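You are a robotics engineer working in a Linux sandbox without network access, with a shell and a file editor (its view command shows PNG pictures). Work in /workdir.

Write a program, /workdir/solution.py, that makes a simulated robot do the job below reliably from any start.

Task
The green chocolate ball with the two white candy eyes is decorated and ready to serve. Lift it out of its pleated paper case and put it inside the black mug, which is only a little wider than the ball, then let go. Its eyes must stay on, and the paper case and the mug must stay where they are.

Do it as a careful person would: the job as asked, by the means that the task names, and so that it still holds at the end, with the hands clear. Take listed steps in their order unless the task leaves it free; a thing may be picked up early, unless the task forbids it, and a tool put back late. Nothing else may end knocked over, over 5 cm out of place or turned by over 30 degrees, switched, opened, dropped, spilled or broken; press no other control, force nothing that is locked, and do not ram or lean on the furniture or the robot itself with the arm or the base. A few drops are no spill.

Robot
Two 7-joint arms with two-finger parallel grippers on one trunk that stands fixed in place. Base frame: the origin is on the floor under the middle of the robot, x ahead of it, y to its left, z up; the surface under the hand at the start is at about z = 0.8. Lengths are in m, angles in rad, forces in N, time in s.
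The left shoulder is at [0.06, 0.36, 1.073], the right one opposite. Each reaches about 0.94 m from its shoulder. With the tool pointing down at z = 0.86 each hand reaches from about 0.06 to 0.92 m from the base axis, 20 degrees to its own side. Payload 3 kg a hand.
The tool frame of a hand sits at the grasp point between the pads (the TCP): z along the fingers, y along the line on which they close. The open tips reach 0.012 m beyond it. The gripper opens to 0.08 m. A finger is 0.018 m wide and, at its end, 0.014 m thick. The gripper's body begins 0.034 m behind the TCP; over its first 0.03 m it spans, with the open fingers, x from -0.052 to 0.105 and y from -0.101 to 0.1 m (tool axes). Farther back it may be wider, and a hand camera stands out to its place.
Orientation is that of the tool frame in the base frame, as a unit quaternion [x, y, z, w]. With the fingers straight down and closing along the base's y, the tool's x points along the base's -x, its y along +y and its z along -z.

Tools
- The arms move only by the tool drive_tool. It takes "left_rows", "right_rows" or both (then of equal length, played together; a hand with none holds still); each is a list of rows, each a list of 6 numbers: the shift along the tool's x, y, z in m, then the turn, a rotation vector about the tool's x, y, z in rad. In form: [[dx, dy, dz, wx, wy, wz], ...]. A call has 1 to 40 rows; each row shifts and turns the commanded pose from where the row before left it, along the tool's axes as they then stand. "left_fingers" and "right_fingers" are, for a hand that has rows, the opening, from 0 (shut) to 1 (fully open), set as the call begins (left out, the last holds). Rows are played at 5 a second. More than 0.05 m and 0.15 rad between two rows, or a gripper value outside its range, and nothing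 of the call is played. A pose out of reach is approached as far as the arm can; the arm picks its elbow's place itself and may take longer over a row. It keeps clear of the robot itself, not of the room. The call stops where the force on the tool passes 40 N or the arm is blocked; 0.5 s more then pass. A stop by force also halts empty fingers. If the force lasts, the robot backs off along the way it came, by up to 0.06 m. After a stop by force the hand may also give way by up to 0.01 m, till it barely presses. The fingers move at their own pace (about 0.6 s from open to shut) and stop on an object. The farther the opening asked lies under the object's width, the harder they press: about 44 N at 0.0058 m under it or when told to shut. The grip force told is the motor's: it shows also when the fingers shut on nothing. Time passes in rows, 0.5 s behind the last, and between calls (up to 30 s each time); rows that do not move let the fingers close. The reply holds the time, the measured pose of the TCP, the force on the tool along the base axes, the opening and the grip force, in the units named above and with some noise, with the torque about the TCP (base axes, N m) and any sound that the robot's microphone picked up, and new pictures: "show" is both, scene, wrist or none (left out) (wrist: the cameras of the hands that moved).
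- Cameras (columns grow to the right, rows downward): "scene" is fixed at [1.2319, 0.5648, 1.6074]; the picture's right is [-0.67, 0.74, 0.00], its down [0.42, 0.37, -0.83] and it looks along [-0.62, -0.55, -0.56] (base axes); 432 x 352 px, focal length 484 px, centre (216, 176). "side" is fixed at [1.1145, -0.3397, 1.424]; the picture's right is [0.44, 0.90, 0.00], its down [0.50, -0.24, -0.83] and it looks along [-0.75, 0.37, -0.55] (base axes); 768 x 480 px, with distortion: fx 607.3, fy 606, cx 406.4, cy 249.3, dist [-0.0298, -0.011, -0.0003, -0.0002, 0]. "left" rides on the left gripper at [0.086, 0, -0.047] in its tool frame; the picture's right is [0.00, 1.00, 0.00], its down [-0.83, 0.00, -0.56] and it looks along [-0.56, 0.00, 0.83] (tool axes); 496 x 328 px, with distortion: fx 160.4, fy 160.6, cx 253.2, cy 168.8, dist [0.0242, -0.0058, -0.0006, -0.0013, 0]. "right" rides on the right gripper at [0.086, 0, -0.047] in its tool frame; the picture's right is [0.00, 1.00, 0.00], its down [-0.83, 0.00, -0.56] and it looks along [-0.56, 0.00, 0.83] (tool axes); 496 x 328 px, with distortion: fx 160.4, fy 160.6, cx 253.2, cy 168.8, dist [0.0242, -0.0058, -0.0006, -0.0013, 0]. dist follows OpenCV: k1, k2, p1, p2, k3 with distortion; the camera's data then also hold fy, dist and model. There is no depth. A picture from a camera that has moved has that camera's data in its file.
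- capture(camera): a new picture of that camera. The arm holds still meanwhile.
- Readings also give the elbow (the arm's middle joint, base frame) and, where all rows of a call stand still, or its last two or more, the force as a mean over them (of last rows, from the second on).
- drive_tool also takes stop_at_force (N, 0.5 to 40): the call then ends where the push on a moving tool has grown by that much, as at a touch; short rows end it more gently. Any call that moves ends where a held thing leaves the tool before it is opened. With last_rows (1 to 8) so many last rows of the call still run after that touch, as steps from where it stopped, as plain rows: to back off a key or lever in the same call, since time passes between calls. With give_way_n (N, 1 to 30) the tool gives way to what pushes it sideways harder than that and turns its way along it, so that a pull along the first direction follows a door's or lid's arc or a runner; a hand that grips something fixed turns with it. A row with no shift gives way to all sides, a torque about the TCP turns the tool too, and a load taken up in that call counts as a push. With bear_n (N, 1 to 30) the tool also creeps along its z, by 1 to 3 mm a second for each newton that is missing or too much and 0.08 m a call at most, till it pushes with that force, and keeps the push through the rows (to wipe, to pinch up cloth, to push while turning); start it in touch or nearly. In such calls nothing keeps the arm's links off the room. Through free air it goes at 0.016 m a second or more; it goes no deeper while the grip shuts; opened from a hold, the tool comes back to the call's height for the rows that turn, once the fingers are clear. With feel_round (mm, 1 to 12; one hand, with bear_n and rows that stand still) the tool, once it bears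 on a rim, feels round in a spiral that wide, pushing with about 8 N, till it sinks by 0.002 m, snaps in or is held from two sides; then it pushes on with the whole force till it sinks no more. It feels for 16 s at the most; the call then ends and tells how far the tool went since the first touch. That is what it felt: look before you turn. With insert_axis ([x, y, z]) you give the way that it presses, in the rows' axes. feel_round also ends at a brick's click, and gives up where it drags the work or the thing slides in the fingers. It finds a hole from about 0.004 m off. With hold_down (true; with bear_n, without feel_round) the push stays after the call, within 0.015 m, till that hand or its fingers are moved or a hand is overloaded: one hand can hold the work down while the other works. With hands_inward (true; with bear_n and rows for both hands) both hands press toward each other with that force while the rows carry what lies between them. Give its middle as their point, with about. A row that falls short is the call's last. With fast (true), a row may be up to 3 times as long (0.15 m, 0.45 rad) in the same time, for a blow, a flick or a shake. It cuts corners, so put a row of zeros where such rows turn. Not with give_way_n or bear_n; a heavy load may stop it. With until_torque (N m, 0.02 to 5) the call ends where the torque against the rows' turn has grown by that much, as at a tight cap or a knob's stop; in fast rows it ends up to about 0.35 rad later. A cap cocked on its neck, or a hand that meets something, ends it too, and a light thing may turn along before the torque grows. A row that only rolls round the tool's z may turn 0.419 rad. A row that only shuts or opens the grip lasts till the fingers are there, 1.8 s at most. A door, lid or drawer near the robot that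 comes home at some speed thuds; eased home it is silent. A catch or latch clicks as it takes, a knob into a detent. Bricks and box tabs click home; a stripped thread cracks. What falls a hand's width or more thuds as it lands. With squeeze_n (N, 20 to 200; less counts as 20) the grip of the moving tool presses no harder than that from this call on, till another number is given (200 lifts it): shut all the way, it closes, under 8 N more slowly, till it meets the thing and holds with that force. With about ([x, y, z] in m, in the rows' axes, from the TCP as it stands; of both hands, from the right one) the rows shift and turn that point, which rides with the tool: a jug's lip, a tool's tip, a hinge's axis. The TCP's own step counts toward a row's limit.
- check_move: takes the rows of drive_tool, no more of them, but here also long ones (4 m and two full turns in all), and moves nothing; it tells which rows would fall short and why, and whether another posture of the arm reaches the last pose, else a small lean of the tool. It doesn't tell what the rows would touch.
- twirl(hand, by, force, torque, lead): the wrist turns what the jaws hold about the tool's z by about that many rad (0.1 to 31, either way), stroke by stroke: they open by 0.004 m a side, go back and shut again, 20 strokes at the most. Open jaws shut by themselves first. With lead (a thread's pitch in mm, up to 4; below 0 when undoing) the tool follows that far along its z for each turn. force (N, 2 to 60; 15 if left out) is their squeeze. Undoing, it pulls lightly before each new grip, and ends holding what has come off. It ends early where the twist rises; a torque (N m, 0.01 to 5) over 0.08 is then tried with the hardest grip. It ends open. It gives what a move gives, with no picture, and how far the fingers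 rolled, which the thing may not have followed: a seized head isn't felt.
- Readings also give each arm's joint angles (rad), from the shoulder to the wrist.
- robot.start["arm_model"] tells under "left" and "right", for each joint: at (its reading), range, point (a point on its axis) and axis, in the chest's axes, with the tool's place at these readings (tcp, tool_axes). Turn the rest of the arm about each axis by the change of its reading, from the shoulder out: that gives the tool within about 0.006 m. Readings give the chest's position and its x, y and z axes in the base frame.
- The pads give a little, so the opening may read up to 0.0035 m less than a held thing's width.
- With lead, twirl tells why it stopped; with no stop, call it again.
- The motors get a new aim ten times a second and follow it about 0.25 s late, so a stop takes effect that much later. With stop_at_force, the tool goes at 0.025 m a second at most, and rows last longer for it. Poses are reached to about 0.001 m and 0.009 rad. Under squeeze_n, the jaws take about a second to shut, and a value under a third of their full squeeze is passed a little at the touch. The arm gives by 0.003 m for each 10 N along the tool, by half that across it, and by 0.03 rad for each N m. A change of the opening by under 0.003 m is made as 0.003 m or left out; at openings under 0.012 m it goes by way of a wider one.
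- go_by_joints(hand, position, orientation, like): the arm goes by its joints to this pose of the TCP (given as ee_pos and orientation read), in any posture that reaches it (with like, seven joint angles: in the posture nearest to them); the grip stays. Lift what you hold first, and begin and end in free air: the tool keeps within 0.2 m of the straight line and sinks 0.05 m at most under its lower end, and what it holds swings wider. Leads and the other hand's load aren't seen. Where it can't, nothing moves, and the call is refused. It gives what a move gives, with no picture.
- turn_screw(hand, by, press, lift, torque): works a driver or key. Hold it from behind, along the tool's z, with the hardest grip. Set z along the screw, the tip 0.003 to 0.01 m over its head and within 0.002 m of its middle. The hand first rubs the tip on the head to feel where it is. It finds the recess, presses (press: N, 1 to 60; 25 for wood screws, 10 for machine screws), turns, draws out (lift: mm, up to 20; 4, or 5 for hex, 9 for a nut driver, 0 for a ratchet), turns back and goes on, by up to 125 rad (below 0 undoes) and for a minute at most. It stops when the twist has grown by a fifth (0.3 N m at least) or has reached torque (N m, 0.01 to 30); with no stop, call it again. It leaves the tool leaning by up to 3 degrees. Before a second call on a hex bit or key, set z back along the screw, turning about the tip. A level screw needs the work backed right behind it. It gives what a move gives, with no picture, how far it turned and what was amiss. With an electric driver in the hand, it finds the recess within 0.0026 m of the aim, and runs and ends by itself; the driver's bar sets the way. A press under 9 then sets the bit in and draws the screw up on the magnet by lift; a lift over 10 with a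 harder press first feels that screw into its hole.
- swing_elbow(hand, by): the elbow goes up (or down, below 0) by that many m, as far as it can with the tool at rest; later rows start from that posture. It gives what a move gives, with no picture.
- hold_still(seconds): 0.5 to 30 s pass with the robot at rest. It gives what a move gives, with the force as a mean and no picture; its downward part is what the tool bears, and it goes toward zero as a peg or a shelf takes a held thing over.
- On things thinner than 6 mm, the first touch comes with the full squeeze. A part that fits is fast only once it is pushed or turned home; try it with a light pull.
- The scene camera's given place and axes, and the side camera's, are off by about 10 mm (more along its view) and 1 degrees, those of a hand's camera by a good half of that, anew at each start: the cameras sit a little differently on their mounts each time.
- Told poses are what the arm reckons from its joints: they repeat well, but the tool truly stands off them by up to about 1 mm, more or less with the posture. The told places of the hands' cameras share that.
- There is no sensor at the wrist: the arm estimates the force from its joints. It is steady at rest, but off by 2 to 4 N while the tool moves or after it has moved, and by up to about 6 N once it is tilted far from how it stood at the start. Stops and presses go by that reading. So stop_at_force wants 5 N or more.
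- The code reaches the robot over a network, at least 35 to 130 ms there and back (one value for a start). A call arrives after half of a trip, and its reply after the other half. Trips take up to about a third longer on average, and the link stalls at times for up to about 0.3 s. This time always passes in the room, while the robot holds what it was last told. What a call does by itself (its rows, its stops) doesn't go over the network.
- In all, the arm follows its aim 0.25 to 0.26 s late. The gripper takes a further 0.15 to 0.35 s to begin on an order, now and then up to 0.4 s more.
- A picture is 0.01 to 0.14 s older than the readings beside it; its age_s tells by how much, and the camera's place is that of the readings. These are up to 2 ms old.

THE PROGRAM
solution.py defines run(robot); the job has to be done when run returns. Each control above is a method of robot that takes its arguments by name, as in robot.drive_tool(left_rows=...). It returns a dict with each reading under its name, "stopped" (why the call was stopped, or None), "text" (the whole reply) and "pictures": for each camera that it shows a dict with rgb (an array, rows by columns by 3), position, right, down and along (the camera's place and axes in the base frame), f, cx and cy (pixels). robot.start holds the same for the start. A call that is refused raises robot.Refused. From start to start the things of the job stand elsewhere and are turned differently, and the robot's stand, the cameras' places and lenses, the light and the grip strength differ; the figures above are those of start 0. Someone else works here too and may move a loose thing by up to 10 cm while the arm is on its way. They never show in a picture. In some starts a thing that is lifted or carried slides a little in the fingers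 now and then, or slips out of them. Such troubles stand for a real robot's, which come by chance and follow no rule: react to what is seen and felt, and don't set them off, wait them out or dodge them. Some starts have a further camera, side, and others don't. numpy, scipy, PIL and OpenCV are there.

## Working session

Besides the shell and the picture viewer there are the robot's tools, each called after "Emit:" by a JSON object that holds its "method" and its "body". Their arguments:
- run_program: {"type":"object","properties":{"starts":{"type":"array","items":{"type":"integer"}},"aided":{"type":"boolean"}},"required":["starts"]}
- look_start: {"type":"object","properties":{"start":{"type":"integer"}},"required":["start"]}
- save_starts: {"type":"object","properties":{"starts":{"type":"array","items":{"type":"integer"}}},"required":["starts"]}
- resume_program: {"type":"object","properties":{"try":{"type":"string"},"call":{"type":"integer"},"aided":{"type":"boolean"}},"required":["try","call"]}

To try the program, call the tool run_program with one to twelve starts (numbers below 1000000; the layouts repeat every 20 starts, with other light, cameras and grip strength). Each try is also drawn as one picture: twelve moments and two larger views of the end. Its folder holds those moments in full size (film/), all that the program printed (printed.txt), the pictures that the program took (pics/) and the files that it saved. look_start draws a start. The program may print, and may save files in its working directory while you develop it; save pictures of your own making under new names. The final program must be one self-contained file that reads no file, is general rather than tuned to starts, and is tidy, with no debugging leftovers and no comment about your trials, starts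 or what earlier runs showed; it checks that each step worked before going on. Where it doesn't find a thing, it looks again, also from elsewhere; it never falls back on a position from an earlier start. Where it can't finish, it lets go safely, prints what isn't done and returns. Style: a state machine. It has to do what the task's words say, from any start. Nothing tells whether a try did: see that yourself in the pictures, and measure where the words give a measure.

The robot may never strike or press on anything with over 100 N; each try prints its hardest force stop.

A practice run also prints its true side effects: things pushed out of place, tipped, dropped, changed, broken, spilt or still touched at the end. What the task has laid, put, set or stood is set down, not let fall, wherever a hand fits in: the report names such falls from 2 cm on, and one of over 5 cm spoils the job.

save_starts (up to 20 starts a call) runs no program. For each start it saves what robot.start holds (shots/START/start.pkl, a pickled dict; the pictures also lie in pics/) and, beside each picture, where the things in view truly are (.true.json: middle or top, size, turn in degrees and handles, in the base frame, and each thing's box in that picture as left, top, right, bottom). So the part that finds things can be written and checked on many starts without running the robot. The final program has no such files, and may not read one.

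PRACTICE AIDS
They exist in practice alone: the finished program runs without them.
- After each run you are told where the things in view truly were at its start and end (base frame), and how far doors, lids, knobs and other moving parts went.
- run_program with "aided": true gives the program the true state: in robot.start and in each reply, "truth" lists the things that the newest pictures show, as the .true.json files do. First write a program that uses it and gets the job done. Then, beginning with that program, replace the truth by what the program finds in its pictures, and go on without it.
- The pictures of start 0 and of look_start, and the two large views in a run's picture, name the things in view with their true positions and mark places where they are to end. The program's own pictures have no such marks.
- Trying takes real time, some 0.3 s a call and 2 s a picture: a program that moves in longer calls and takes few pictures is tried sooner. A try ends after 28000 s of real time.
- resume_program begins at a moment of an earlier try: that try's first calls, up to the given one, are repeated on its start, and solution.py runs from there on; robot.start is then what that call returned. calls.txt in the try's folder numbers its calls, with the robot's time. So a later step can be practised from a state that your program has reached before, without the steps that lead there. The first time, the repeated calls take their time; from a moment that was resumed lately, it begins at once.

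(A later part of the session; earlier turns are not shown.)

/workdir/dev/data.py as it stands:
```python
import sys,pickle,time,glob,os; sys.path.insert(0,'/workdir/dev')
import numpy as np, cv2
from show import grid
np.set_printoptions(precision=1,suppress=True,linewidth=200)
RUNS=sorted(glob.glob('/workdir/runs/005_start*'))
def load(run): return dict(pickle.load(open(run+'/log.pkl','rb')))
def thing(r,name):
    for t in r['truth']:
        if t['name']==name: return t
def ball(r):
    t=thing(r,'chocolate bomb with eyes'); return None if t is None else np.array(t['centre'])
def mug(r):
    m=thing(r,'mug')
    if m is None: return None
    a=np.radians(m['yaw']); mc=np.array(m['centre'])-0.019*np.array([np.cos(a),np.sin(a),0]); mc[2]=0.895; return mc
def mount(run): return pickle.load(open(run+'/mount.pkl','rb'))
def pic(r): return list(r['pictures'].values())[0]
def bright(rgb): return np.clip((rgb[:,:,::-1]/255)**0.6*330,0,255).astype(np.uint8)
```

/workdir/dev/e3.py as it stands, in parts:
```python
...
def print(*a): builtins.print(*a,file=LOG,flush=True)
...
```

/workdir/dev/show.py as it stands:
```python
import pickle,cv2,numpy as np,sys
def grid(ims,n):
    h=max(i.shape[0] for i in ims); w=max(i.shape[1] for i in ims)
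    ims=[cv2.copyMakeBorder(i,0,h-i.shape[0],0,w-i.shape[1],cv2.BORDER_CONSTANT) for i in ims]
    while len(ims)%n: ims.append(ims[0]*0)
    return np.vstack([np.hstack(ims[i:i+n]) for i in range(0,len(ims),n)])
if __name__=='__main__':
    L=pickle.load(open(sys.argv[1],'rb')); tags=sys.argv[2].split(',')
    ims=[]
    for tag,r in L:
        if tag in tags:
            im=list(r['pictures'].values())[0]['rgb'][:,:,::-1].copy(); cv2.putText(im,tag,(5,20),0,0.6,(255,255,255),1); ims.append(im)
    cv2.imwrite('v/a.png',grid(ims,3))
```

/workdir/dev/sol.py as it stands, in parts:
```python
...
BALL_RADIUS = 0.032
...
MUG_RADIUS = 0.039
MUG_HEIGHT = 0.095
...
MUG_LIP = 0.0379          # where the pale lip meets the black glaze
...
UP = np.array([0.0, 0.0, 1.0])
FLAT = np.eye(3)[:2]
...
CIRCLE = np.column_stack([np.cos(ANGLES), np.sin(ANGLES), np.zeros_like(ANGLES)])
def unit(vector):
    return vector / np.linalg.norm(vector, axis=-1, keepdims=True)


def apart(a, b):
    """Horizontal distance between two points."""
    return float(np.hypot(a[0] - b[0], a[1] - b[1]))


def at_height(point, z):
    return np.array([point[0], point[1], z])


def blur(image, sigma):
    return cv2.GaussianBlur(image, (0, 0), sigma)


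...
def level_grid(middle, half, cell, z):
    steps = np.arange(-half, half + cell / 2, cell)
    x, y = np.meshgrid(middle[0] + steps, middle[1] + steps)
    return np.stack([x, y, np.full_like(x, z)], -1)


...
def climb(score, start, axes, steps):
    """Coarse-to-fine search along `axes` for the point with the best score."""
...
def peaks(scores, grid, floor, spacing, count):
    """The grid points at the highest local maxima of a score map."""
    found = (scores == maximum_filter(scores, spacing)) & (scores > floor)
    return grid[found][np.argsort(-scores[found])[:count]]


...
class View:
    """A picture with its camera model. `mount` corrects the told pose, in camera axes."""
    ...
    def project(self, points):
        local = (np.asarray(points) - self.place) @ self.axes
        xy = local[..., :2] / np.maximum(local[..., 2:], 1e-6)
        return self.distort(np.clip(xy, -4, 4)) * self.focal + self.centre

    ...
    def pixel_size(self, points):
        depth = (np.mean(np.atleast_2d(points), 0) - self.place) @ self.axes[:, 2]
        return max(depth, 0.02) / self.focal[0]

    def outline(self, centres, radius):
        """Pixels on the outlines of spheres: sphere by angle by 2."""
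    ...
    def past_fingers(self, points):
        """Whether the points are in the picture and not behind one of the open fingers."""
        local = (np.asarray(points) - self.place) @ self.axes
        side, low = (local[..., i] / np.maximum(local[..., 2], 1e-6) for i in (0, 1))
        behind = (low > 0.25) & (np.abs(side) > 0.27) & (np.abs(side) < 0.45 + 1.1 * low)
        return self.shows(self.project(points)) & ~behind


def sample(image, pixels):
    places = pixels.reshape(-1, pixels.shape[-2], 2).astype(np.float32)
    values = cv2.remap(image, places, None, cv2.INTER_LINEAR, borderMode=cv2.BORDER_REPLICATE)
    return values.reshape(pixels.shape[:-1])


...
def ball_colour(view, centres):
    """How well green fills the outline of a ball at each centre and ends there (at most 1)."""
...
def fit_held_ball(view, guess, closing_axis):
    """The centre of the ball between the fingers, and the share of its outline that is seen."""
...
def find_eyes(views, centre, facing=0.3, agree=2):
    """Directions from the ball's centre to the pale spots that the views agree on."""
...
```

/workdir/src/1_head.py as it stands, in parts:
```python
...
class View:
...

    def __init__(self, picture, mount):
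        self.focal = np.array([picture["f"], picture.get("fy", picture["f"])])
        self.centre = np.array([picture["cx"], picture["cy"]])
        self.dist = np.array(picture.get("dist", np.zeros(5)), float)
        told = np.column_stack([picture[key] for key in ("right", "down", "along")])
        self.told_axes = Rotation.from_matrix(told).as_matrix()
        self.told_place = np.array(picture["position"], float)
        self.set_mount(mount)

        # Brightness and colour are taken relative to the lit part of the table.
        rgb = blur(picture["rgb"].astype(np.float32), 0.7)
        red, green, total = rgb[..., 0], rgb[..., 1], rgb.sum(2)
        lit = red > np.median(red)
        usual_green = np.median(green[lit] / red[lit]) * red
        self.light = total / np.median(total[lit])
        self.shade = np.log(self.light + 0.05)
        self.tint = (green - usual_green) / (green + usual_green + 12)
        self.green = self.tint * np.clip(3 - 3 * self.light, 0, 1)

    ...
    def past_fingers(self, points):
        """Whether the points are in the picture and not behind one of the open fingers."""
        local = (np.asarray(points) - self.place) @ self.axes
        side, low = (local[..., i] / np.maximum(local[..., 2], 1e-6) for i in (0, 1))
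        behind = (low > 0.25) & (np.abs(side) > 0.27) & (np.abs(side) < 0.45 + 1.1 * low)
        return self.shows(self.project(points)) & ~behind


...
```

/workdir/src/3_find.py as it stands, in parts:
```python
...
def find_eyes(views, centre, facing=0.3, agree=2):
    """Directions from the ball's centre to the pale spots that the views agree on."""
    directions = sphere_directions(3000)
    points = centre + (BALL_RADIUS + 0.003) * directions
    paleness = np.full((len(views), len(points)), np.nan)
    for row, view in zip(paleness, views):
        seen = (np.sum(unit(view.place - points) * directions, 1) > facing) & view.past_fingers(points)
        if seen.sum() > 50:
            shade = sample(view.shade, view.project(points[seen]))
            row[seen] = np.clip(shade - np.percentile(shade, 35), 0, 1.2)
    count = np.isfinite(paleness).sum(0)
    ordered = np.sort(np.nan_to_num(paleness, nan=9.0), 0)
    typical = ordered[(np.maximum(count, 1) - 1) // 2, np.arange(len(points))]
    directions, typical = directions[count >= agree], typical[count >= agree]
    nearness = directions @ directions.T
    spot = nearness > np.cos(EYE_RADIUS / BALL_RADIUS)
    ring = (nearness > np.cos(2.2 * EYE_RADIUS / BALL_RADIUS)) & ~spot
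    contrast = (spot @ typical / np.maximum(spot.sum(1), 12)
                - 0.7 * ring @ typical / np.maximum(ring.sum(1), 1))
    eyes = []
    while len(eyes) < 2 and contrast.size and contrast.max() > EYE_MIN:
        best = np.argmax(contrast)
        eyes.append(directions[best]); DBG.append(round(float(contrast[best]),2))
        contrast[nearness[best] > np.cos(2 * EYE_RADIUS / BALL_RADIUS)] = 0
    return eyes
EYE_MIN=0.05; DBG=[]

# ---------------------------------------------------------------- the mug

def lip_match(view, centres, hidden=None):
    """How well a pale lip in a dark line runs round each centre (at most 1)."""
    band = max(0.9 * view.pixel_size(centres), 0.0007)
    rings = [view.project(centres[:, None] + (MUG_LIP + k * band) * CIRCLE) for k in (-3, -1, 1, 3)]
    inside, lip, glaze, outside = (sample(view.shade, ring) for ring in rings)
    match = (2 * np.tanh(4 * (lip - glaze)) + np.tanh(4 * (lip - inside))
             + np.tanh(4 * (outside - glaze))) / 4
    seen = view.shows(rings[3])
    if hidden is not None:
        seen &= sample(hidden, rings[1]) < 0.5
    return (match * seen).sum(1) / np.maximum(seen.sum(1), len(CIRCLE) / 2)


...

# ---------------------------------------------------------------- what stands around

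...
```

View /workdir/v/a.png

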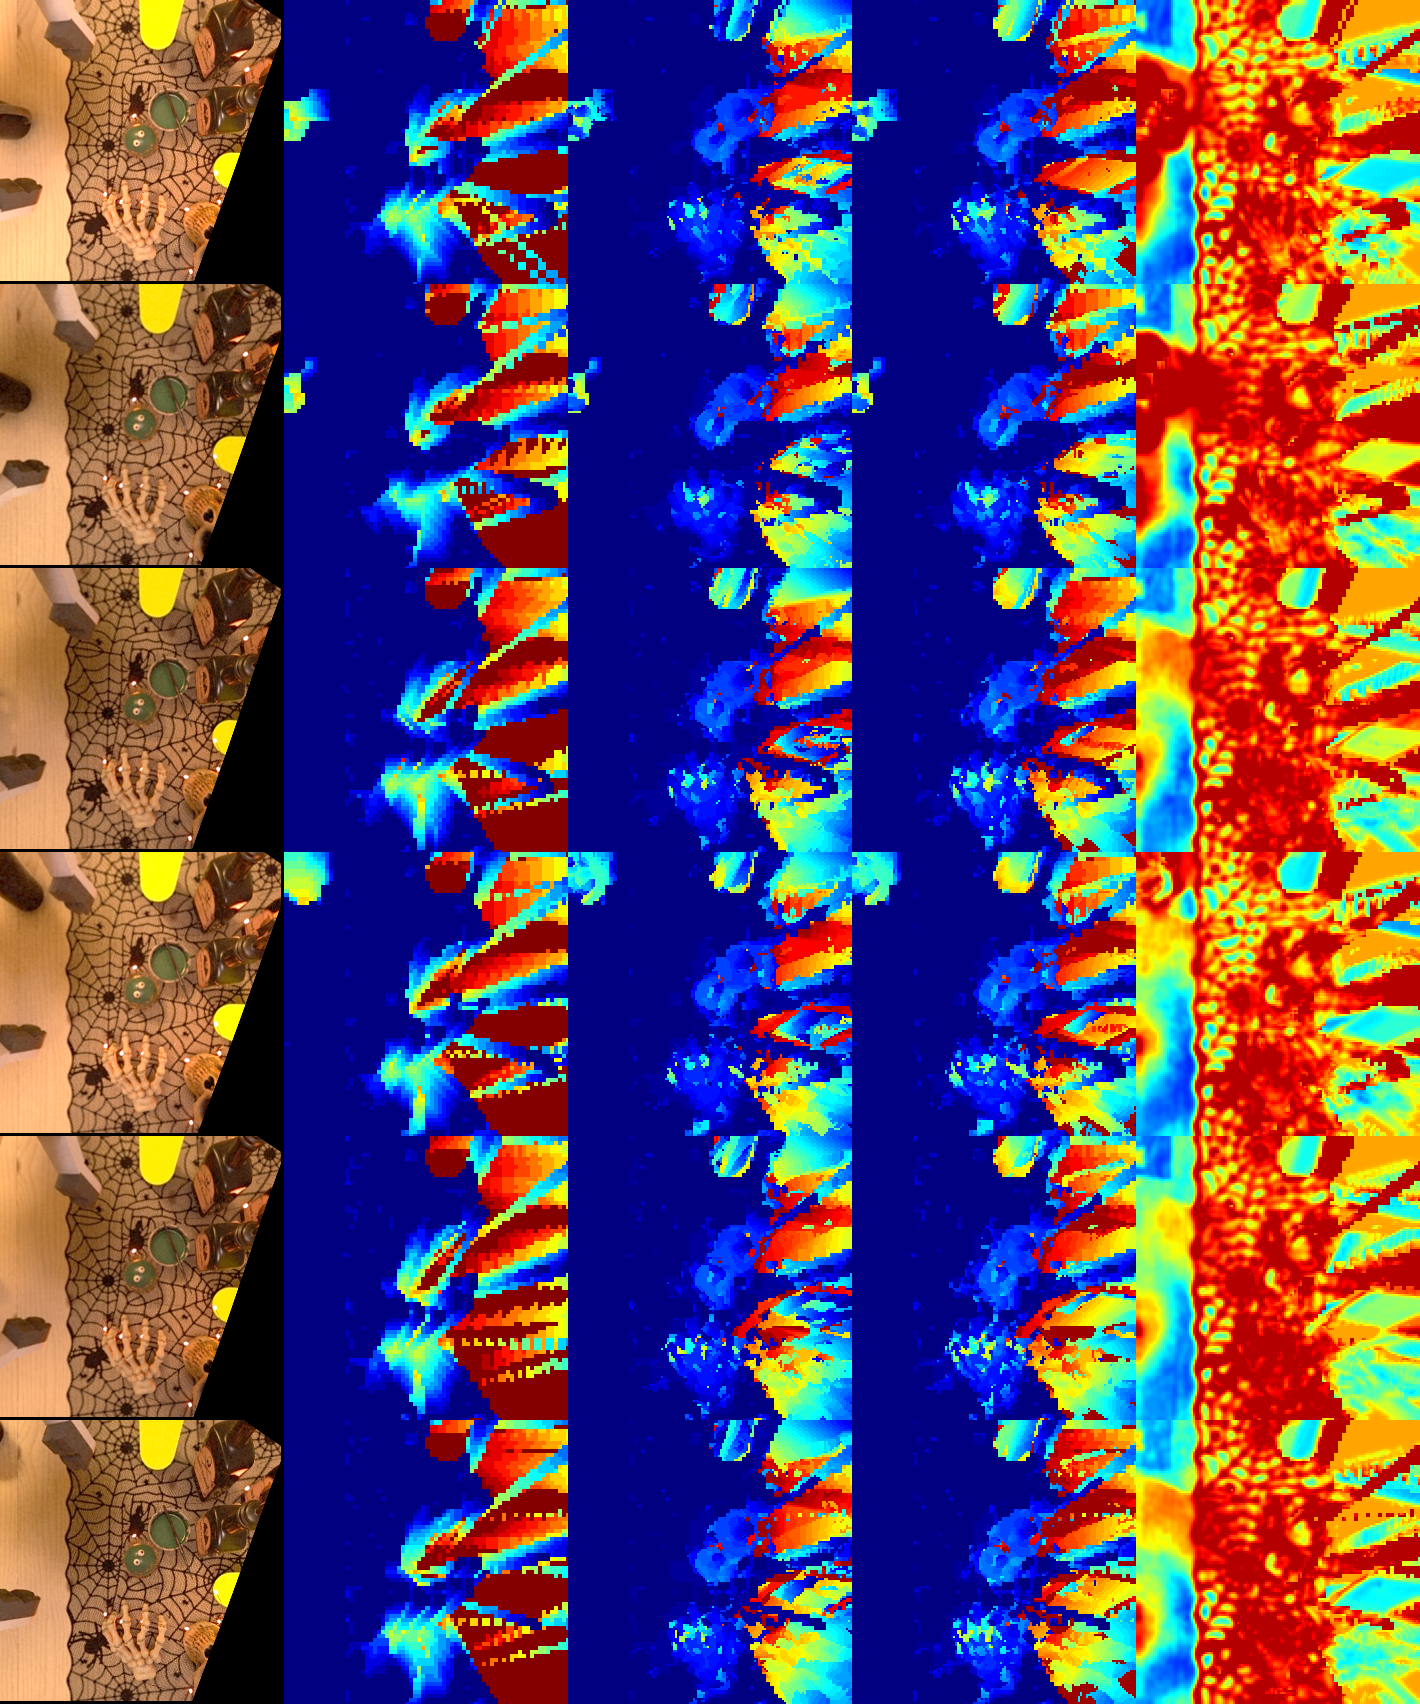

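```bash
cd /workdir; cat > dev/t10.py <<'E'
from data import *
import sol; from sol import *
np.set_printoptions(precision=2)
def feats(view, centres):
    centres=np.atleast_2d(centres)
    band = max(1.0 * view.pixel_size(centres), 0.0007)
    drop=MUG_HEIGHT/(view.place[2]-centres[:,2:]+MUG_HEIGHT)
    base=centres+drop*(view.place-centres)*[1,1,0]
    ring=CIRCLE[::2]
    use_base=((base-centres)@ring.T > MUG_RADIUS*drop)[...,None]
    middle=np.where(use_base,base[:,None],centres[:,None]); radius=MUG_RADIUS*np.where(use_base,1-drop[:,None],1)
    def sil(d): return sample(view.shade, view.project(middle+(radius+d)*ring))
    def rim(d): return sample(view.shade, view.project(centres[:,None]+(MUG_LIP+d)*ring))
    edge=np.tanh(3*(sil(2*band)-sil(-0.7*band))).mean(1)
    lip=rim(-0.5*band); ridge=np.tanh(4*(lip-rim(-2.5*band))).mean(1); ridge2=np.tanh(4*(lip-rim(1.2*band))).mean(1)
    blob=np.tanh(2*(sil(0.012)-sil(-0.012))).mean(1)
    m=np.stack([rim(-0.008),rim(-0.012)]); smooth=-np.abs(m-np.roll(m,2,-1)).mean((0,2))
    return np.column_stack([edge,ridge,ridge2,blob,smooth])
W=np.array([1,1,0.3,0.5,2])
def dark_mugs(view, table):
    grid=level_grid(view.place,0.7,0.006,table+MUG_HEIGHT)
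    px=view.project(grid)
    dark=np.clip(2-2.5*sample(view.light,px),0,1).astype(np.float32)
    resp=(blur(dark,3)-blur(dark,9))*view.past_fingers(grid)
    out=[]
    for s in peaks(resp,grid,0.1,7,30):
        T=level_grid(s,0.03,0.003,s[2]).reshape(-1,3); s=T[np.argmax(feats(view,T)@W)]
        out.append(climb(lambda c: feats(view,c)@W,s,FLAT,(0.0008,)))
    return sorted(out,key=lambda a:-a[1])
if __name__=='__main__':
  for run in RUNS:
    L=load(run); m=mount(run); t=mug(L['over']); o=[]
    for k in['c0']:
        v=View(pic(L[k]),m); t0=time.time(); F=dark_mugs(v,0.8); dt=time.time()-t0
        g=[(s,c) for c,s in F if apart(c,t)<0.02]; b=[(s,c) for c,s in F if apart(c,t)>0.04]
        o.append(f"{k} {g[0][0] if g else 0:.2f}/{b[0][0]:.2f} e{apart(g[0][1],t)*1e3 if g else -1:.0f} {feats(v,g[0][1] if g else t)[0]} {feats(v,b[0][1])[0]} {b[0][1]}")
    print(run[-2:],*o,sep=' | ')
  print(dt)
E
python dev/t10.py
```

```text
21 | c0 1.22/1.06 e12 [ 0.58  0.51 -0.51  0.96 -0.1 ] [ 0.62  0.57 -0.66  0.78 -0.16] [0.92 0.   0.9 ]
22 | c0 0.00/1.16 e-1 [ 0.51  0.92 -0.23  0.88 -0.15] [ 0.67  0.61 -0.6   0.82 -0.17] [ 0.92 -0.    0.9 ]
23 | c0 1.31/1.21 e2 [ 0.42  0.71 -0.01  0.78 -0.1 ] [ 0.5   0.64 -0.33  0.65 -0.08] [0.86 0.57 0.9 ]
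24 | c0 0.95/1.13 e12 [ 0.55  0.39 -0.31  0.78 -0.14] [ 0.59  0.65 -0.59  0.82 -0.17] [0.92 0.   0.9 ]
25 | c0 0.75/1.12 e1 [ 0.1   0.61  0.07  0.41 -0.09] [ 0.49  0.61 -0.31  0.61 -0.1 ] [0.86 0.57 0.9 ]
27 | c0 0.93/1.15 e6 [ 0.54  0.32 -0.25  0.77 -0.12] [ 0.46  0.63 -0.17  0.69 -0.12] [0.86 0.56 0.9 ]
28 | c0 0.65/1.03 e10 [ 0.31  0.45 -0.37  0.46 -0.12] [ 0.47  0.65 -0.53  0.74 -0.14] [ 0.83 -0.05  0.9 ]
30 | c0 0.00/1.24 e-1 [ 0.21  0.7  -0.04  0.65 -0.12] [ 0.53  0.66 -0.39  0.69 -0.09] [0.86 0.56 0.9 ]
31 | c0 1.62/1.36 e2 [ 0.61  0.81 -0.08  0.93 -0.12] [ 0.82  0.63 -0.72  0.84 -0.15] [0.92 0.05 0.9 ]
32 | c0 1.10/1.07 e8 [ 0.52  0.39 -0.23  0.93 -0.1 ] [ 0.58  0.66 -0.59  0.82 -0.2 ] [0.92 0.   0.9 ]
33 | c0 0.00/1.11 e-1 [ 0.36  0.94 -0.07  0.87 -0.11] [ 0.67  0.57 -0.6   0.81 -0.18] [ 0.92 -0.    0.9 ]
34 | c0 0.76/0.95 e16 [ 0.42  0.32 -0.21  0.82 -0.17] [ 0.41  0.54 -0.27  0.53 -0.09] [ 0.72 -0.56  0.9 ]
0.28600645065307617
```

```bash
cd /workdir; cat > dev/t9.py <<'E'
from data import *
from sol import *
ims=[]
for run in RUNS[:12]:
    L=load(run); t=mug(L['over']); v=View(pic(L['c0']),mount(run)); c=v.project(t).astype(int)
    im=cv2.copyMakeBorder(pic(L['c0'])['rgb'][:,:,::-1],40,40,40,40,0)[c[1]:c[1]+80,c[0]:c[0]+80]
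    im=cv2.resize(np.clip(im*1.5,0,255).astype(np.uint8),None,fx=4,fy=4,interpolation=cv2.INTER_CUBIC)
    for z in (0,-0.095):
        for p in v.project(t+z*UP+MUG_RADIUS*CIRCLE[::6]): cv2.circle(im,tuple(((p-c+40+0.5)*4).astype(int).tolist()),1,(0,255,0) if z else (255,255,0),-1)
    ims.append(im)
cv2.imwrite('v/a.png',grid(ims,4))
E
python dev/t9.py
```

```text
(no output)
```

View /workdir/v/a.png

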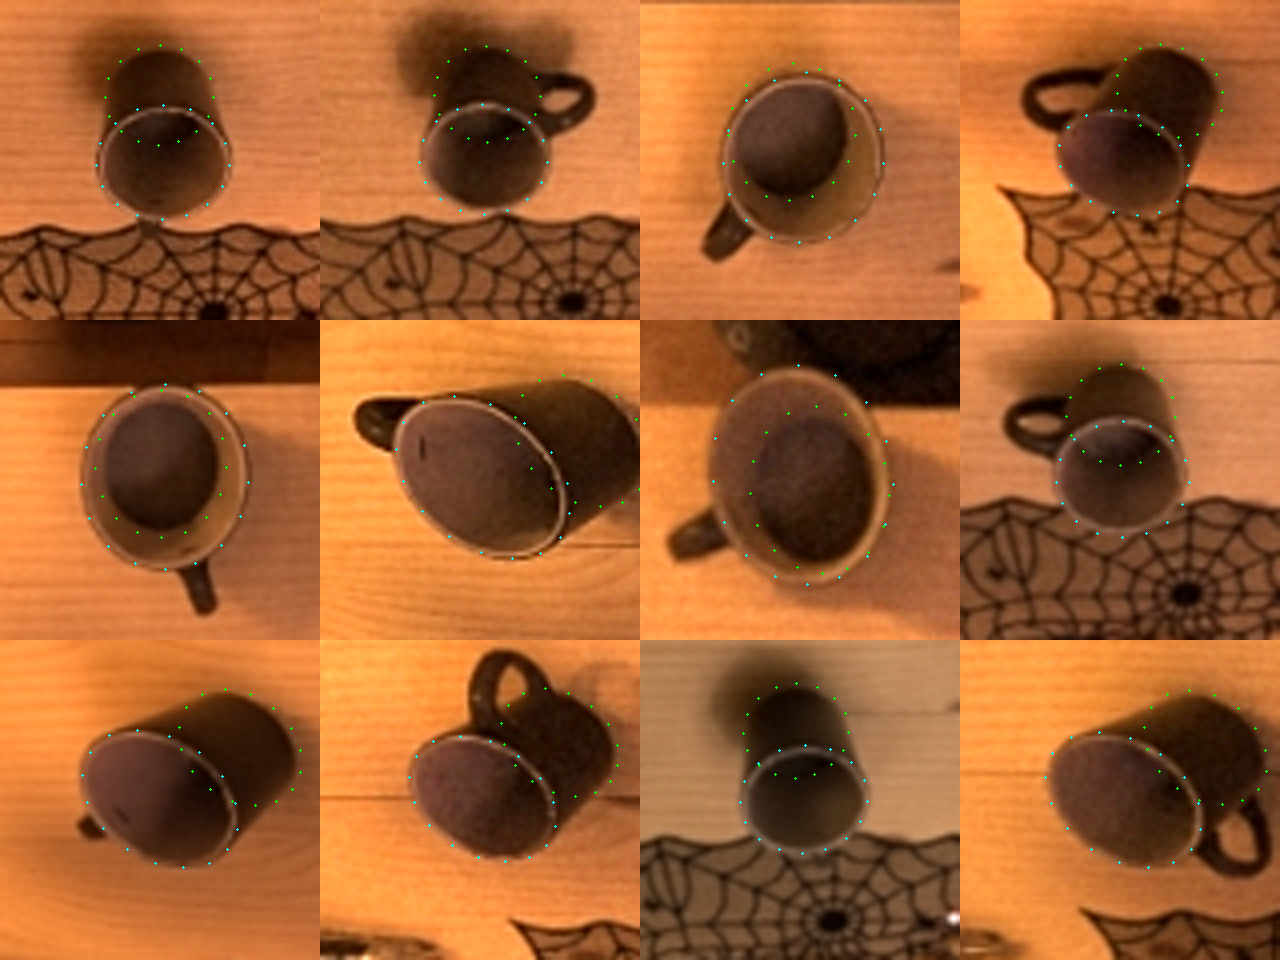

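```bash
cd /workdir; cat > dev/t10.py <<'E'
from data import *
import sol,json; from sol import *
np.set_printoptions(precision=2)
cell=0.0015
rad=np.linalg.norm(level_grid((0,0),0.06,cell,0.0),axis=-1)
def ring(r,w): k=np.exp(-((rad-r)/w)**2); return (k/k.sum()).astype(np.float32)
def disc(a,b): k=((rad>=a)&(rad<b))*1.0; return (k/k.sum()).astype(np.float32)
def maps(view,table,rgb):
    grid=level_grid(view.place,0.6,cell,table+MUG_HEIGHT)
    px=view.project(grid); seen=view.past_fingers(grid)
    shade=sample(view.shade,px)
    ridge=(np.tanh(8*(shade-blur(shade,2)))*seen).astype(np.float32)
    rgb=blur(rgb.astype(np.float32),1.0); g=np.log((rgb[...,2]+rgb[...,1]+6)/(rgb[...,0]+6)); g-=np.median(g[view.light>0.9])
    grey=np.clip(sample(g,px)*4,-1,1)*seen
    dark=np.clip(2-2.2*sample(view.light,px),0,1)*seen
    f=lambda a,k: cv2.filter2D(a.astype(np.float32),-1,k)
    return grid,np.stack([f(ridge,ring(0.037,0.0012)),f(ridge,ring(0.033,0.0015)),f(ridge,ring(0.0405,0.0012)),f(np.abs(ridge),disc(0,0.029)),f(dark,disc(0,0.03)),f(dark,disc(0.045,0.06)),f(grey,disc(0,0.03)),f(grey,disc(0.045,0.06))],-1)
def cases():
    for run in RUNS:
        L=load(run); m=mount(run)
        for k in['c0','c1','c2','c4','up2']: yield run[-2:]+k,pic(L[k]),(m if k!='c0' else m*0),mug(L['up2'])
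    for s in range(20):
        st=pickle.load(open(f'shots/{s}/start.pkl','rb'))
        tj=json.load(open(glob.glob(f'shots/{s}/pics/*scene.true.json')[0]))
        T=None
        for fn in glob.glob(f'shots/{s}/pics/*.true.json'):
            tj=json.load(open(fn)); tj=tj if isinstance(tj,list) else tj['things']
            if T is None: T=mug({'truth':tj})
        for k in('left','right'): yield f's{s}{k[0]}',st['pictures'][k],np.zeros(6),T
if __name__=='__main__':
    D=[]
    for name,p,m,t in cases():
        v=View(p,m); vis=v.past_fingers(t+MUG_RADIUS*CIRCLE).mean()
        grid,F=maps(v,0.8,p['rgb']); d=np.linalg.norm((grid-t)[...,:2],axis=-1)
        pk=(F[...,0]==maximum_filter(F[...,0],5))&(F[...,0]>0.02)
        D.append((name,vis,F[pk],d[pk],apart(v.place,t)))
    pickle.dump(D,open('/tmp/mugf.pkl','wb'))
E
python dev/t10.py; cat > dev/t10b.py <<'E'
import pickle,numpy as np
np.set_printoptions(precision=2,suppress=True,linewidth=200)
D=pickle.load(open('/tmp/mugf.pkl','rb'))
P=[];N=[]
for n,vis,F,d,r in D:
    if vis>0.95 and r<0.45 and (d<0.02).any(): f=F[d<0.02]; P.append(f[np.argmax(f[:,0])])
    N.append(F[d>0.04])
P=np.array(P);N=np.concatenate(N); print(len(P),len(N)); print(np.percentile(P,[0,10,50,90,100],axis=0)); print(np.percentile(N,[50,99,100],axis=0))
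from scipy.optimize import minimize
def loss(w): return np.logaddexp(0,-(P@w[1:]+w[0])).sum()*5+np.logaddexp(0,N@w[1:]+w[0]).sum()+0.02*(w[1:]**2).sum()
w=minimize(loss,np.zeros(9)).x; print(w/w[1])
for W in [w[1:]/w[1],np.array([1,-0.5,-0.3,-0.5,0.5,-0.3,0,0]),np.array([1,0,0,-0.5,0.5,-0.3,0,0])]:
    print(W,np.sort(P@W)[:8],np.sort(N@W)[::-1][:8])
E
python dev/t10b.py
```

```text
52 186713
[[ 0.04 -0.51 -0.45  0.07  0.46  0.11 -0.83 -0.67]
 [ 0.31 -0.44 -0.26  0.13  0.72  0.18 -0.62 -0.4 ]
 [ 0.46 -0.22 -0.07  0.17  0.92  0.34 -0.15 -0.15]
 [ 0.61  0.04  0.25  0.33  1.    0.57  0.29  0.04]
 [ 0.77  0.14  0.33  0.6   1.    0.81  0.86  0.09]]
[[ 0.07  0.01  0.01  0.23  0.45  0.41 -0.2  -0.22]
 [ 0.3   0.18  0.18  0.75  1.    0.99  0.37  0.22]
 [ 0.47  0.43  0.39  0.86  1.    1.    1.    1.  ]]
[-0.36  1.   -0.18 -0.31 -0.31  0.27 -0.33  0.06 -0.05]
[ 1.   -0.18 -0.31 -0.31  0.27 -0.33  0.06 -0.05] [0.03 0.33 0.35 0.37 0.37 0.38 0.41 0.42] [0.47 0.41 0.38 0.35 0.35 0.34 0.34 0.34]
[ 1.  -0.5 -0.3 -0.5  0.5 -0.3  0.   0. ] [0.08 0.45 0.48 0.49 0.55 0.56 0.61 0.61] [0.77 0.68 0.65 0.6  0.58 0.54 0.52 0.52]
[ 1.   0.   0.  -0.5  0.5 -0.3  0.   0. ] [0.09 0.46 0.46 0.48 0.51 0.58 0.58 0.59] [0.7  0.69 0.62 0.61 0.59 0.58 0.56 0.56]
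```

```bash
cd /workdir; cat > dev/t10b.py <<'E'
import pickle,numpy as np
np.set_printoptions(precision=2,suppress=True,linewidth=200)
D=pickle.load(open('/tmp/mugf.pkl','rb'))
W=np.array([1,-0.2,-0.3,-0.35,0.3,-0.35,0,0])
o=[]
for n,vis,F,d,r in D:
    s=F@W; g=s[d<0.025].max(initial=-1); b=s[d>0.04].max()
    if vis>0.6 or b>0.35: o.append(f'{n} v{vis:.1f} r{r:.2f} {g:.2f}/{b:.2f}{"!!" if b>g else ""}')
for i in range(0,len(o),6): print(*o[i:i+6],sep=' | ')
E
python dev/t10b.py
```

```text
21c0 v1.0 r0.19 0.57/0.34 | 21c1 v1.0 r0.20 0.71/0.30 | 21c2 v1.0 r0.16 0.80/0.17 | 21up2 v0.7 r0.00 0.25/0.16 | 22c0 v1.0 r0.20 0.57/0.27 | 22c1 v1.0 r0.18 0.78/0.28
22c2 v1.0 r0.19 0.69/0.18 | 22up2 v0.9 r0.01 0.35/0.19 | 23c0 v1.0 r0.07 0.59/0.26 | 23c1 v1.0 r0.23 0.68/0.24 | 23up2 v0.7 r0.01 0.40/0.28 | 24c0 v1.0 r0.27 0.39/0.32
24c1 v1.0 r0.04 0.37/0.23 | 24c2 v1.0 r0.34 0.47/0.25 | 24up2 v1.0 r0.02 0.41/0.43!! | 25c0 v1.0 r0.03 0.33/0.23 | 25c1 v1.0 r0.23 0.77/0.26 | 25up2 v0.7 r0.01 0.48/0.22
27c0 v1.0 r0.25 0.69/0.36 | 27c2 v0.7 r0.40 0.40/0.25 | 27up2 v0.8 r0.01 0.47/0.22 | 28c0 v1.0 r0.04 0.63/0.21 | 28c1 v1.0 r0.24 0.64/0.22 | 28up2 v0.8 r0.00 0.51/0.21
30c0 v1.0 r0.19 0.54/0.22 | 30c1 v1.0 r0.19 0.72/0.23 | 30c2 v1.0 r0.17 0.73/0.21 | 30c4 v0.9 r0.25 0.27/0.23 | 30up2 v0.8 r0.00 0.45/0.21 | 31c0 v1.0 r0.25 0.52/0.31
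31c2 v0.8 r0.44 0.38/0.26 | 31up2 v0.7 r0.01 0.59/0.21 | 32c0 v1.0 r0.28 0.48/0.26 | 32c2 v1.0 r0.41 0.40/0.29 | 32up2 v1.0 r0.03 0.71/0.18 | 33c0 v1.0 r0.21 0.60/0.28
33c1 v1.0 r0.21 0.78/0.27 | 33c2 v1.0 r0.15 0.85/0.18 | 33up2 v0.8 r0.00 0.69/0.22 | 34c0 v1.0 r0.27 0.47/0.23 | 34c1 v0.7 r0.02 0.37/0.25 | 34c2 v1.0 r0.36 0.41/0.32
34up2 v1.0 r0.02 0.47/0.21 | s0l v1.0 r0.25 0.74/0.25 | s0r v1.0 r0.26 0.82/0.27 | s1l v1.0 r0.29 0.65/0.31 | s1r v1.0 r0.26 0.56/0.27 | s2l v1.0 r0.26 0.47/0.25
s2r v1.0 r0.20 0.67/0.27 | s3r v0.7 r0.22 0.49/0.32 | s4l v0.7 r0.40 0.66/0.33 | s4r v1.0 r0.15 0.79/0.30 | s6l v1.0 r0.41 0.39/0.30 | s6r v1.0 r0.24 0.37/0.26
s7r v1.0 r0.04 0.49/0.29 | s10l v1.0 r0.23 0.82/0.31 | s10r v1.0 r0.23 0.63/0.32 | s11r v1.0 r0.02 0.38/0.18 | s12r v1.0 r0.10 0.45/0.19 | s13l v1.0 r0.30 0.60/0.36
s13r v1.0 r0.21 0.67/0.30 | s14l v0.7 r0.39 0.54/0.37 | s14r v1.0 r0.13 0.51/0.22 | s15r v0.8 r0.14 0.80/0.29 | s16l v1.0 r0.32 0.60/0.29 | s16r v1.0 r0.20 0.54/0.27
s17l v0.8 r0.35 0.69/0.54 | s17r v1.0 r0.13 0.66/0.47 | s19l v1.0 r0.25 0.53/0.24 | s19r v1.0 r0.18 0.59/0.26
```

```bash
cd /workdir; python - <<'E'
import re
h=open('src/1_head.py').read()
h=h.replace('''    def __init__(self, picture, mount):
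        self.focal''','''    def __init__(self, picture, mount, holding=False):
        self.holding = holding
        self.focal''')
h=h.replace('''        """Whether the points are in the picture and not behind one of the open fingers."""
        local = (np.asarray(points) - self.place) @ self.axes
        side, low = (local[..., i] / np.maximum(local[..., 2], 1e-6) for i in (0, 1))
        behind = (low > 0.25) & (np.abs(side) > 0.27) & (np.abs(side) < 0.45 + 1.1 * low)
        return''','''        """Whether the points are in the picture and not behind the fingers or a held ball."""
        local = (np.asarray(points) - self.place) @ self.axes
        side, low = (local[..., i] / np.maximum(local[..., 2], 1e-6) for i in (0, 1))
        behind = (low > 0.25) & (np.abs(side) > 0.27) & (np.abs(side) < 0.45 + 1.1 * low)
        if self.holding:
            behind |= np.hypot(side, np.minimum(low - 0.36, 0)) < 0.36
        return''')
open('src/1_head.py','w').write(h)
f=open('src/3_find.py').read()
f=f.replace('''contrast.max() > EYE_MIN:''','''contrast.max() > 0.5:''').replace('; DBG.append(round(float(contrast[best]),2))','').replace('EYE_MIN=0.05; DBG=[]\n','\n')
a=f.index('def lip_match'); b=f.index('# ---------------------------------------------------------------- what stands')
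f=f[:a]+'''def mug_mouths(view, table):
    """(score, middle) of the places where a pale ring encloses something dark and smooth."""
    cell = 0.0015
    grid = level_grid(view.place, 0.6, cell, table + MUG_HEIGHT)
    pixels, seen = view.project(grid), view.past_fingers(grid)
    shade = sample(view.shade, pixels)
    ridge = np.tanh(8 * (shade - blur(shade, 2))) * seen
    dark = np.clip(2 - 2.2 * sample(view.light, pixels), 0, 1) * seen
    radius = np.linalg.norm(level_grid((0, 0), 0.06, cell, 0.0), axis=-1)

    def ring(middle, width):
        weight = np.exp(-((radius - middle) / width) ** 2)
        return weight / weight.sum()

    lip = (ring(MUG_LIP - 0.001, 0.0012) - 0.2 * ring(MUG_LIP - 0.005, 0.0015)
           - 0.3 * ring(MUG_RADIUS + 0.0015, 0.0012))
    mouth, around = ring(0.015, 0.012), ring(0.052, 0.006)
    score = (cv2.filter2D(ridge, -1, lip) - 0.35 * cv2.filter2D(np.abs(ridge), -1, mouth)
             + cv2.filter2D(dark, -1, 0.3 * mouth - 0.35 * around))
    found = (score == maximum_filter(score, 31)) & (score > 0.2)
    return sorted(zip(score[found], grid[found]), key=lambda item: -item[0])[:4]


def fit_lip(view, guess):
    """The middle of the mug's mouth near `guess`, and how well its lip shows (at most 1)."""
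    band = max(0.9 * view.pixel_size(guess), 0.0007)
    seen = view.past_fingers(guess + (MUG_RADIUS + 0.003) * CIRCLE)

    def match(centres):
        inside, lip, glaze, outside = (
            sample(view.shade, view.project(centres[:, None] + (MUG_LIP + k * band) * CIRCLE))
            for k in (-3, -1, 1, 3))
        votes = (2 * np.tanh(4 * (lip - glaze)) + np.tanh(4 * (lip - inside))
                 + np.tanh(4 * (outside - glaze))) / 4
        return votes[:, seen].sum(1) / max(seen.sum(), len(CIRCLE) / 3)

    return climb(match, guess, FLAT, (0.0007, 0.0002))


'''+f[b:]
open('src/3_find.py','w').write(f)
E
cat src/1_head.py src/2_calib.py src/3_find.py > dev/sol.py
cat > dev/t12.py <<'E'
from data import *
from sol import *
ims=[];ims2=[]
for run in RUNS:
    L=load(run); m=mount(run); t=mug(L['up2']); o=[]
    for k in['c0','over','over2','up','up2']:
        if k not in L: continue
        v=View(pic(L[k]),m,k[:2]=='ov'); t=mug(L[k])
        if t is None: continue
        M=mug_mouths(v,0.8); g=max([s for s,c in M if apart(c,t)<0.01],default=0); b=max([s for s,c in M if apart(c,t)>0.03],default=0)
        c,s=fit_lip(v,t); f=max(fit_lip(v,t+d)[1] for d in 0.05*CIRCLE[::8])
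        o.append(f'{k} {g:.2f}/{b:.2f} lip {s:.2f}/{f:.2f} e{apart(c,t)*1e3:.1f}')
    print(run[-2:],*o,sep=' | ')
    r=L['lift']; ims.append(bright(pic(r)['rgb'])[120:,130:370].copy()); cv2.putText(ims[-1],f"{run[-2:]} {L['grip']['left_opening']} {r['left_opening']}",(5,15),0,0.5,(255,255,255),1)
    v=View(pic(L['up2']),m); c=v.project(mug(L['up2'])).astype(int); im=cv2.copyMakeBorder(bright(pic(L['up2'])['rgb']),60,60,60,60,0)[c[1]+8:c[1]+112,c[0]:c[0]+120]; ims2.append(cv2.resize(im,None,fx=2,fy=2))
cv2.imwrite('v/a.png',grid(ims+ims2,6))
E
python dev/t12.py; grep -h -E "DZ" runs/005_start*/log.txt | tr '\n' ' '
```

```text
21 | c0 0.57/0.34 lip 0.19/0.10 e1.1 | over 0.30/0.21 lip 0.71/0.11 e1.7 | over2 0.00/0.00 lip 0.66/0.15 e1.8 | up 0.00/0.20 lip 0.28/0.11 e1.9 | up2 0.22/0.00 lip 0.22/0.10 e1.8
22 | c0 0.56/0.30 lip 0.19/0.06 e4.1 | over 0.32/0.26 lip 0.45/0.11 e2.0 | over2 0.00/0.22 lip 0.54/0.18 e2.4 | up 0.00/0.21 lip 0.24/0.08 e1.7 | up2 0.35/0.00 lip 0.36/0.13 e1.6
23 | c0 0.55/0.29 lip 0.33/0.04 e1.7 | over 0.37/0.25 lip 0.59/0.04 e1.2 | up 0.49/0.00 lip 0.42/0.06 e1.4 | up2 0.43/0.28 lip 0.72/0.05 e1.2
24 | c0 0.39/0.32 lip 0.19/0.11 e1.7 | over 0.53/0.00 lip 0.61/0.12 e1.0 | over2 0.34/0.00 lip 0.61/0.12 e1.0 | up 0.00/0.00 lip 0.27/0.12 e1.3 | up2 0.41/0.41 lip 0.19/0.10 e0.9
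25 | c0 0.38/0.28 lip 0.31/0.05 e0.5 | over 0.44/0.00 lip 0.50/0.06 e1.5 | over2 0.21/0.00 lip 0.48/0.05 e0.5 | up 0.68/0.00 lip 0.44/0.04 e1.0 | up2 0.50/0.21 lip 0.63/0.07 e0.4
27 | c0 0.76/0.30 lip 0.40/0.04 e0.9 | over 0.62/0.24 lip 0.70/0.13 e0.9 | over2 0.31/0.00 lip 0.64/0.06 e0.5 | up 0.71/0.28 lip 0.54/0.04 e0.9 | up2 0.49/0.22 lip 0.68/0.09 e0.8
28 | c0 0.66/0.21 lip 0.33/0.07 e1.7 | over 0.42/0.21 lip 0.43/0.09 e0.4 | over2 0.22/0.24 lip 0.32/0.05 e0.9 | up 0.66/0.20 lip 0.36/0.07 e0.4 | up2 0.53/0.21 lip 0.45/0.08 e1.5
30 | c0 0.52/0.22 lip 0.20/0.10 e2.7 | over 0.41/0.00 lip 0.53/0.10 e2.0 | over2 0.00/0.22 lip 0.48/0.10 e1.6 | up 0.58/0.22 lip 0.44/0.09 e1.8 | up2 0.47/0.21 lip 0.64/0.08 e1.3
31 | c0 0.52/0.31 lip 0.22/0.04 e0.9 | over 0.43/0.00 lip 0.68/0.03 e1.7 | over2 0.27/0.22 lip 0.64/0.04 e1.1 | up 0.73/0.20 lip 0.55/0.03 e0.9 | up2 0.59/0.22 lip 0.67/0.07 e0.9
32 | c0 0.45/0.31 lip 0.17/0.04 e3.3 | over 0.25/0.26 lip 0.56/0.07 e1.4 | over2 0.00/0.00 lip 0.55/0.17 e1.3 | up 0.00/0.00 lip 0.20/0.12 e1.7 | up2 0.73/0.00 lip 0.19/0.08 e0.9
33 | c0 0.60/0.29 lip 0.13/0.04 e0.8 | over 0.26/0.20 lip 0.36/0.20 e1.7 | over2 0.00/0.23 lip 0.37/0.18 e2.2 | up 0.73/0.21 lip 0.50/0.12 e1.4 | up2 0.71/0.22 lip 0.67/0.11 e1.3
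34 | c0 0.44/0.27 lip 0.21/0.05 e3.4 | over 0.47/0.22 lip 0.59/0.12 e1.6 | over2 0.25/0.00 lip 0.58/0.14 e1.9 | up 0.50/0.25 lip 0.42/0.07 e2.0 | up2 0.49/0.21 lip 0.71/0.05 e1.6
DZ -0.002 DZ -0.008 DZ -0.002 DZ -0.008 DZ -0.002 DZ -0.008 DZ -0.002 DZ 0.0 DZ -0.005 DZ -0.008 DZ 0.008 DZ 0.008 
```

View /workdir/v/a.png

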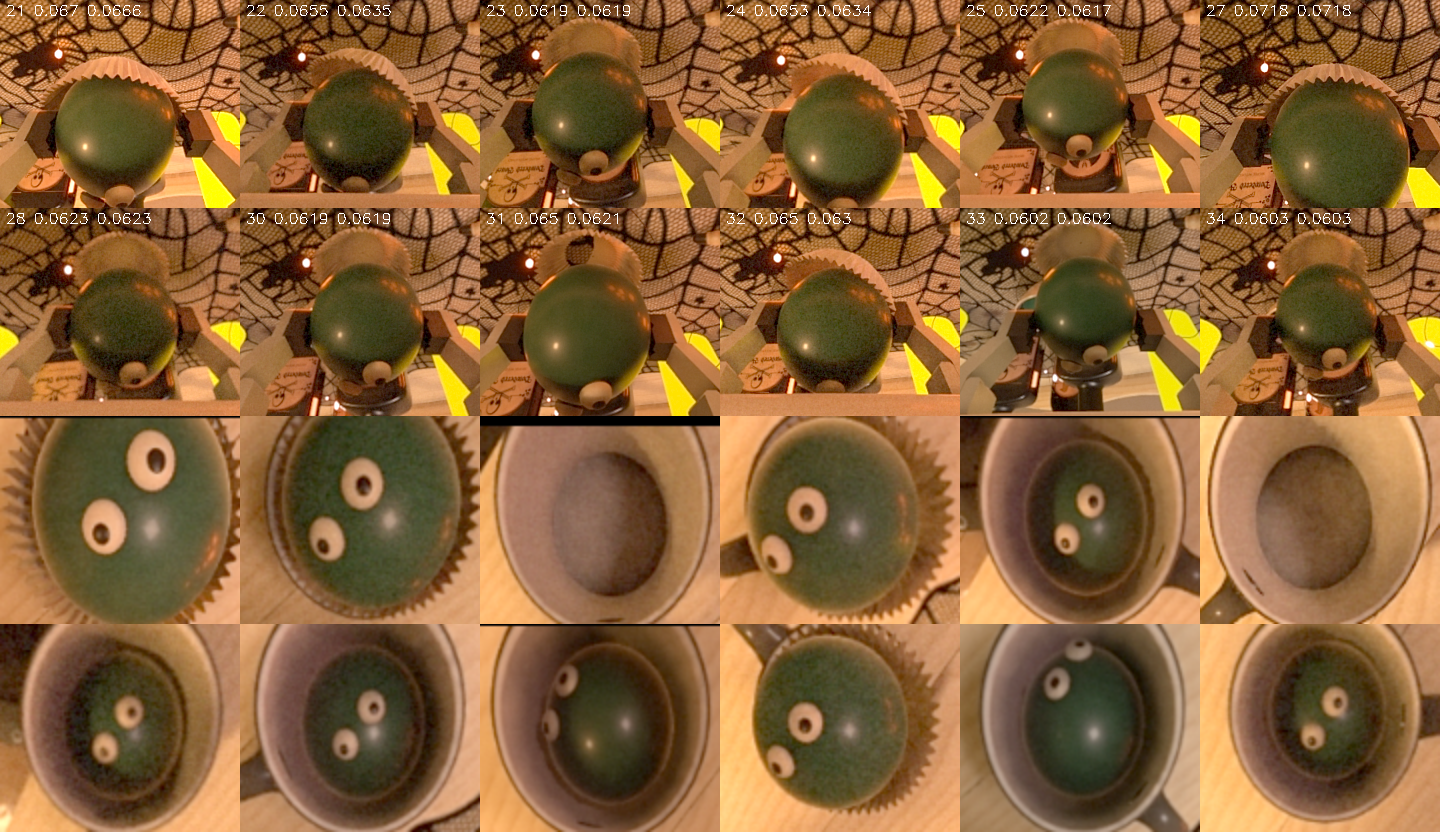

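```bash
cd /workdir; cat > dev/t12.py <<'E'
from data import *
from sol import *
def tool(r): return np.array(r['left_ee_pos']),Rotation.from_quat(r['left_orientation']).as_matrix()
for run in RUNS:
    L=load(run); m=mount(run); o=[]
    A=View(pic(L['lift']),m,True); B=View(pic(L['lift2']),m,True); H=View(pic(L['b6']),m); b0=ball(L['b6'])
    p,R=tool(L['lift']); c,s=fit_held_ball(A,p+0.012*R[:,2],R[:,1])
    px=np.concatenate([A.outline(c,k*BALL_RADIUS)[:,54:91] for k in np.arange(1.1,1.3,0.025)])
    a,b=[sample(blur(v.shade,1)-blur(v.shade,4),px).ravel() for v in (A,B)]
    o.append(f'corr {np.corrcoef(a,b)[0,1]:.2f} held {s:.2f} {ball_colour(A,c)[0]:.2f}')
    near=CIRCLE[CIRCLE@unit((A.place-b0)*[1,1,0])>0.3]
    for rs in [np.arange(0.034,0.044,0.001),np.arange(0.02,0.034,0.001)]:
        P=np.array([at_height(b0,0.829)+r*near for r in rs])
        a,b=[sample(v.shade,v.project(P)) for v in (A,H)]
        o.append(f'c {np.corrcoef(a.ravel(),b.ravel())[0,1]:.2f} d {np.abs(a-b).mean():.2f} rough {np.abs(sample(A.shade-blur(A.shade,3),A.project(P))).mean():.3f}')
    t=mug(L['up2']); U=View(pic(L['up2']),m); O=View(pic(L['over']),m,True); g=at_height(t,0.84)
    def gs(v): 
        px=np.concatenate([v.outline(g,k*BALL_RADIUS) for k in (0.2,0.4,0.6,0.8)]); return np.percentile(sample(v.green,px),[25,50,75])*100
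    o.append(f'in {ball_colour(U,g)[0]:.2f} {gs(U)} empty {gs(O)} eyes {len(find_eyes([U],g,0.3,1))}')
    print(run[-2:],*o,sep=' | ')
E
python dev/t12.py
```

```text
21 | corr 0.10 held 0.73 0.63 | c 0.49 d 0.42 rough 0.261 | c -0.12 d 0.64 rough 0.202 | in 0.28 [ 3.2 17.8 20.6] empty [-12.5  -4.5   1.4] eyes 2
22 | corr 0.30 held 0.78 0.67 | c 0.27 d 0.48 rough 0.256 | c -0.03 d 0.74 rough 0.188 | in 0.24 [ 5.9 18.  22.6] empty [-9.  -4.4  0.4] eyes 2
23 | corr -0.01 held 0.81 0.73 | c 0.79 d 0.37 rough 0.216 | c 0.26 d 0.71 rough 0.041 | in 0.04 [-6.3  1.3  2.8] empty [-12.9  -8.9  -4.9] eyes 0
24 | corr 0.19 held 0.73 0.77 | c 0.33 d 0.46 rough 0.237 | c -0.08 d 0.66 rough 0.169 | in 0.56 [14.  15.9 17.5] empty [-13.9  -7.6  -3.9] eyes 2
25 | corr 0.06 held 0.70 0.64 | c 0.69 d 0.40 rough 0.231 | c 0.34 d 0.63 rough 0.045 | in 0.38 [ 0.   5.2 14.4] empty [-12.3  -7.2  -2.2] eyes 2
27 | corr 0.15 held 0.59 0.75 | c 0.29 d 0.54 rough 0.319 | c -0.04 d 0.65 rough 0.225 | in 0.01 [-5.2 -3.5 -1.6] empty [-7.2 -3.7 -0.4] eyes 0
28 | corr -0.02 held 0.74 0.60 | c 0.83 d 0.31 rough 0.208 | c 0.05 d 0.72 rough 0.041 | in 0.40 [ 0.8  5.3 14.2] empty [-8.1 -4.3 -1.2] eyes 2
30 | corr 0.08 held 0.75 0.76 | c 0.64 d 0.41 rough 0.201 | c 0.31 d 0.63 rough 0.031 | in 0.61 [ 4.7  9.9 14.8] empty [-10.3  -5.1   0.7] eyes 2
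31 | corr 0.07 held 0.77 0.79 | c 0.73 d 0.37 rough 0.226 | c 0.24 d 0.59 rough 0.115 | in 0.55 [ 4.5 11.1 14.4] empty [-12.1  -7.1  -1. ] eyes 2
32 | corr 0.37 held 0.80 0.73 | c 0.32 d 0.47 rough 0.259 | c -0.03 d 0.71 rough 0.182 | in 0.52 [13.8 18.4 20. ] empty [-11.   -5.9   0.1] eyes 2
33 | corr 0.26 held 0.73 0.78 | c 0.77 d 0.35 rough 0.226 | c 0.28 d 0.72 rough 0.036 | in 0.82 [13.  19.  21.9] empty [-6.  -0.8  3.7] eyes 2
34 | corr -0.03 held 0.74 0.70 | c 0.88 d 0.25 rough 0.219 | c 0.28 d 0.71 rough 0.044 | in 0.43 [ 1.6  4.9 13.2] empty [-8.  -3.7  0. ] eyes 2
```

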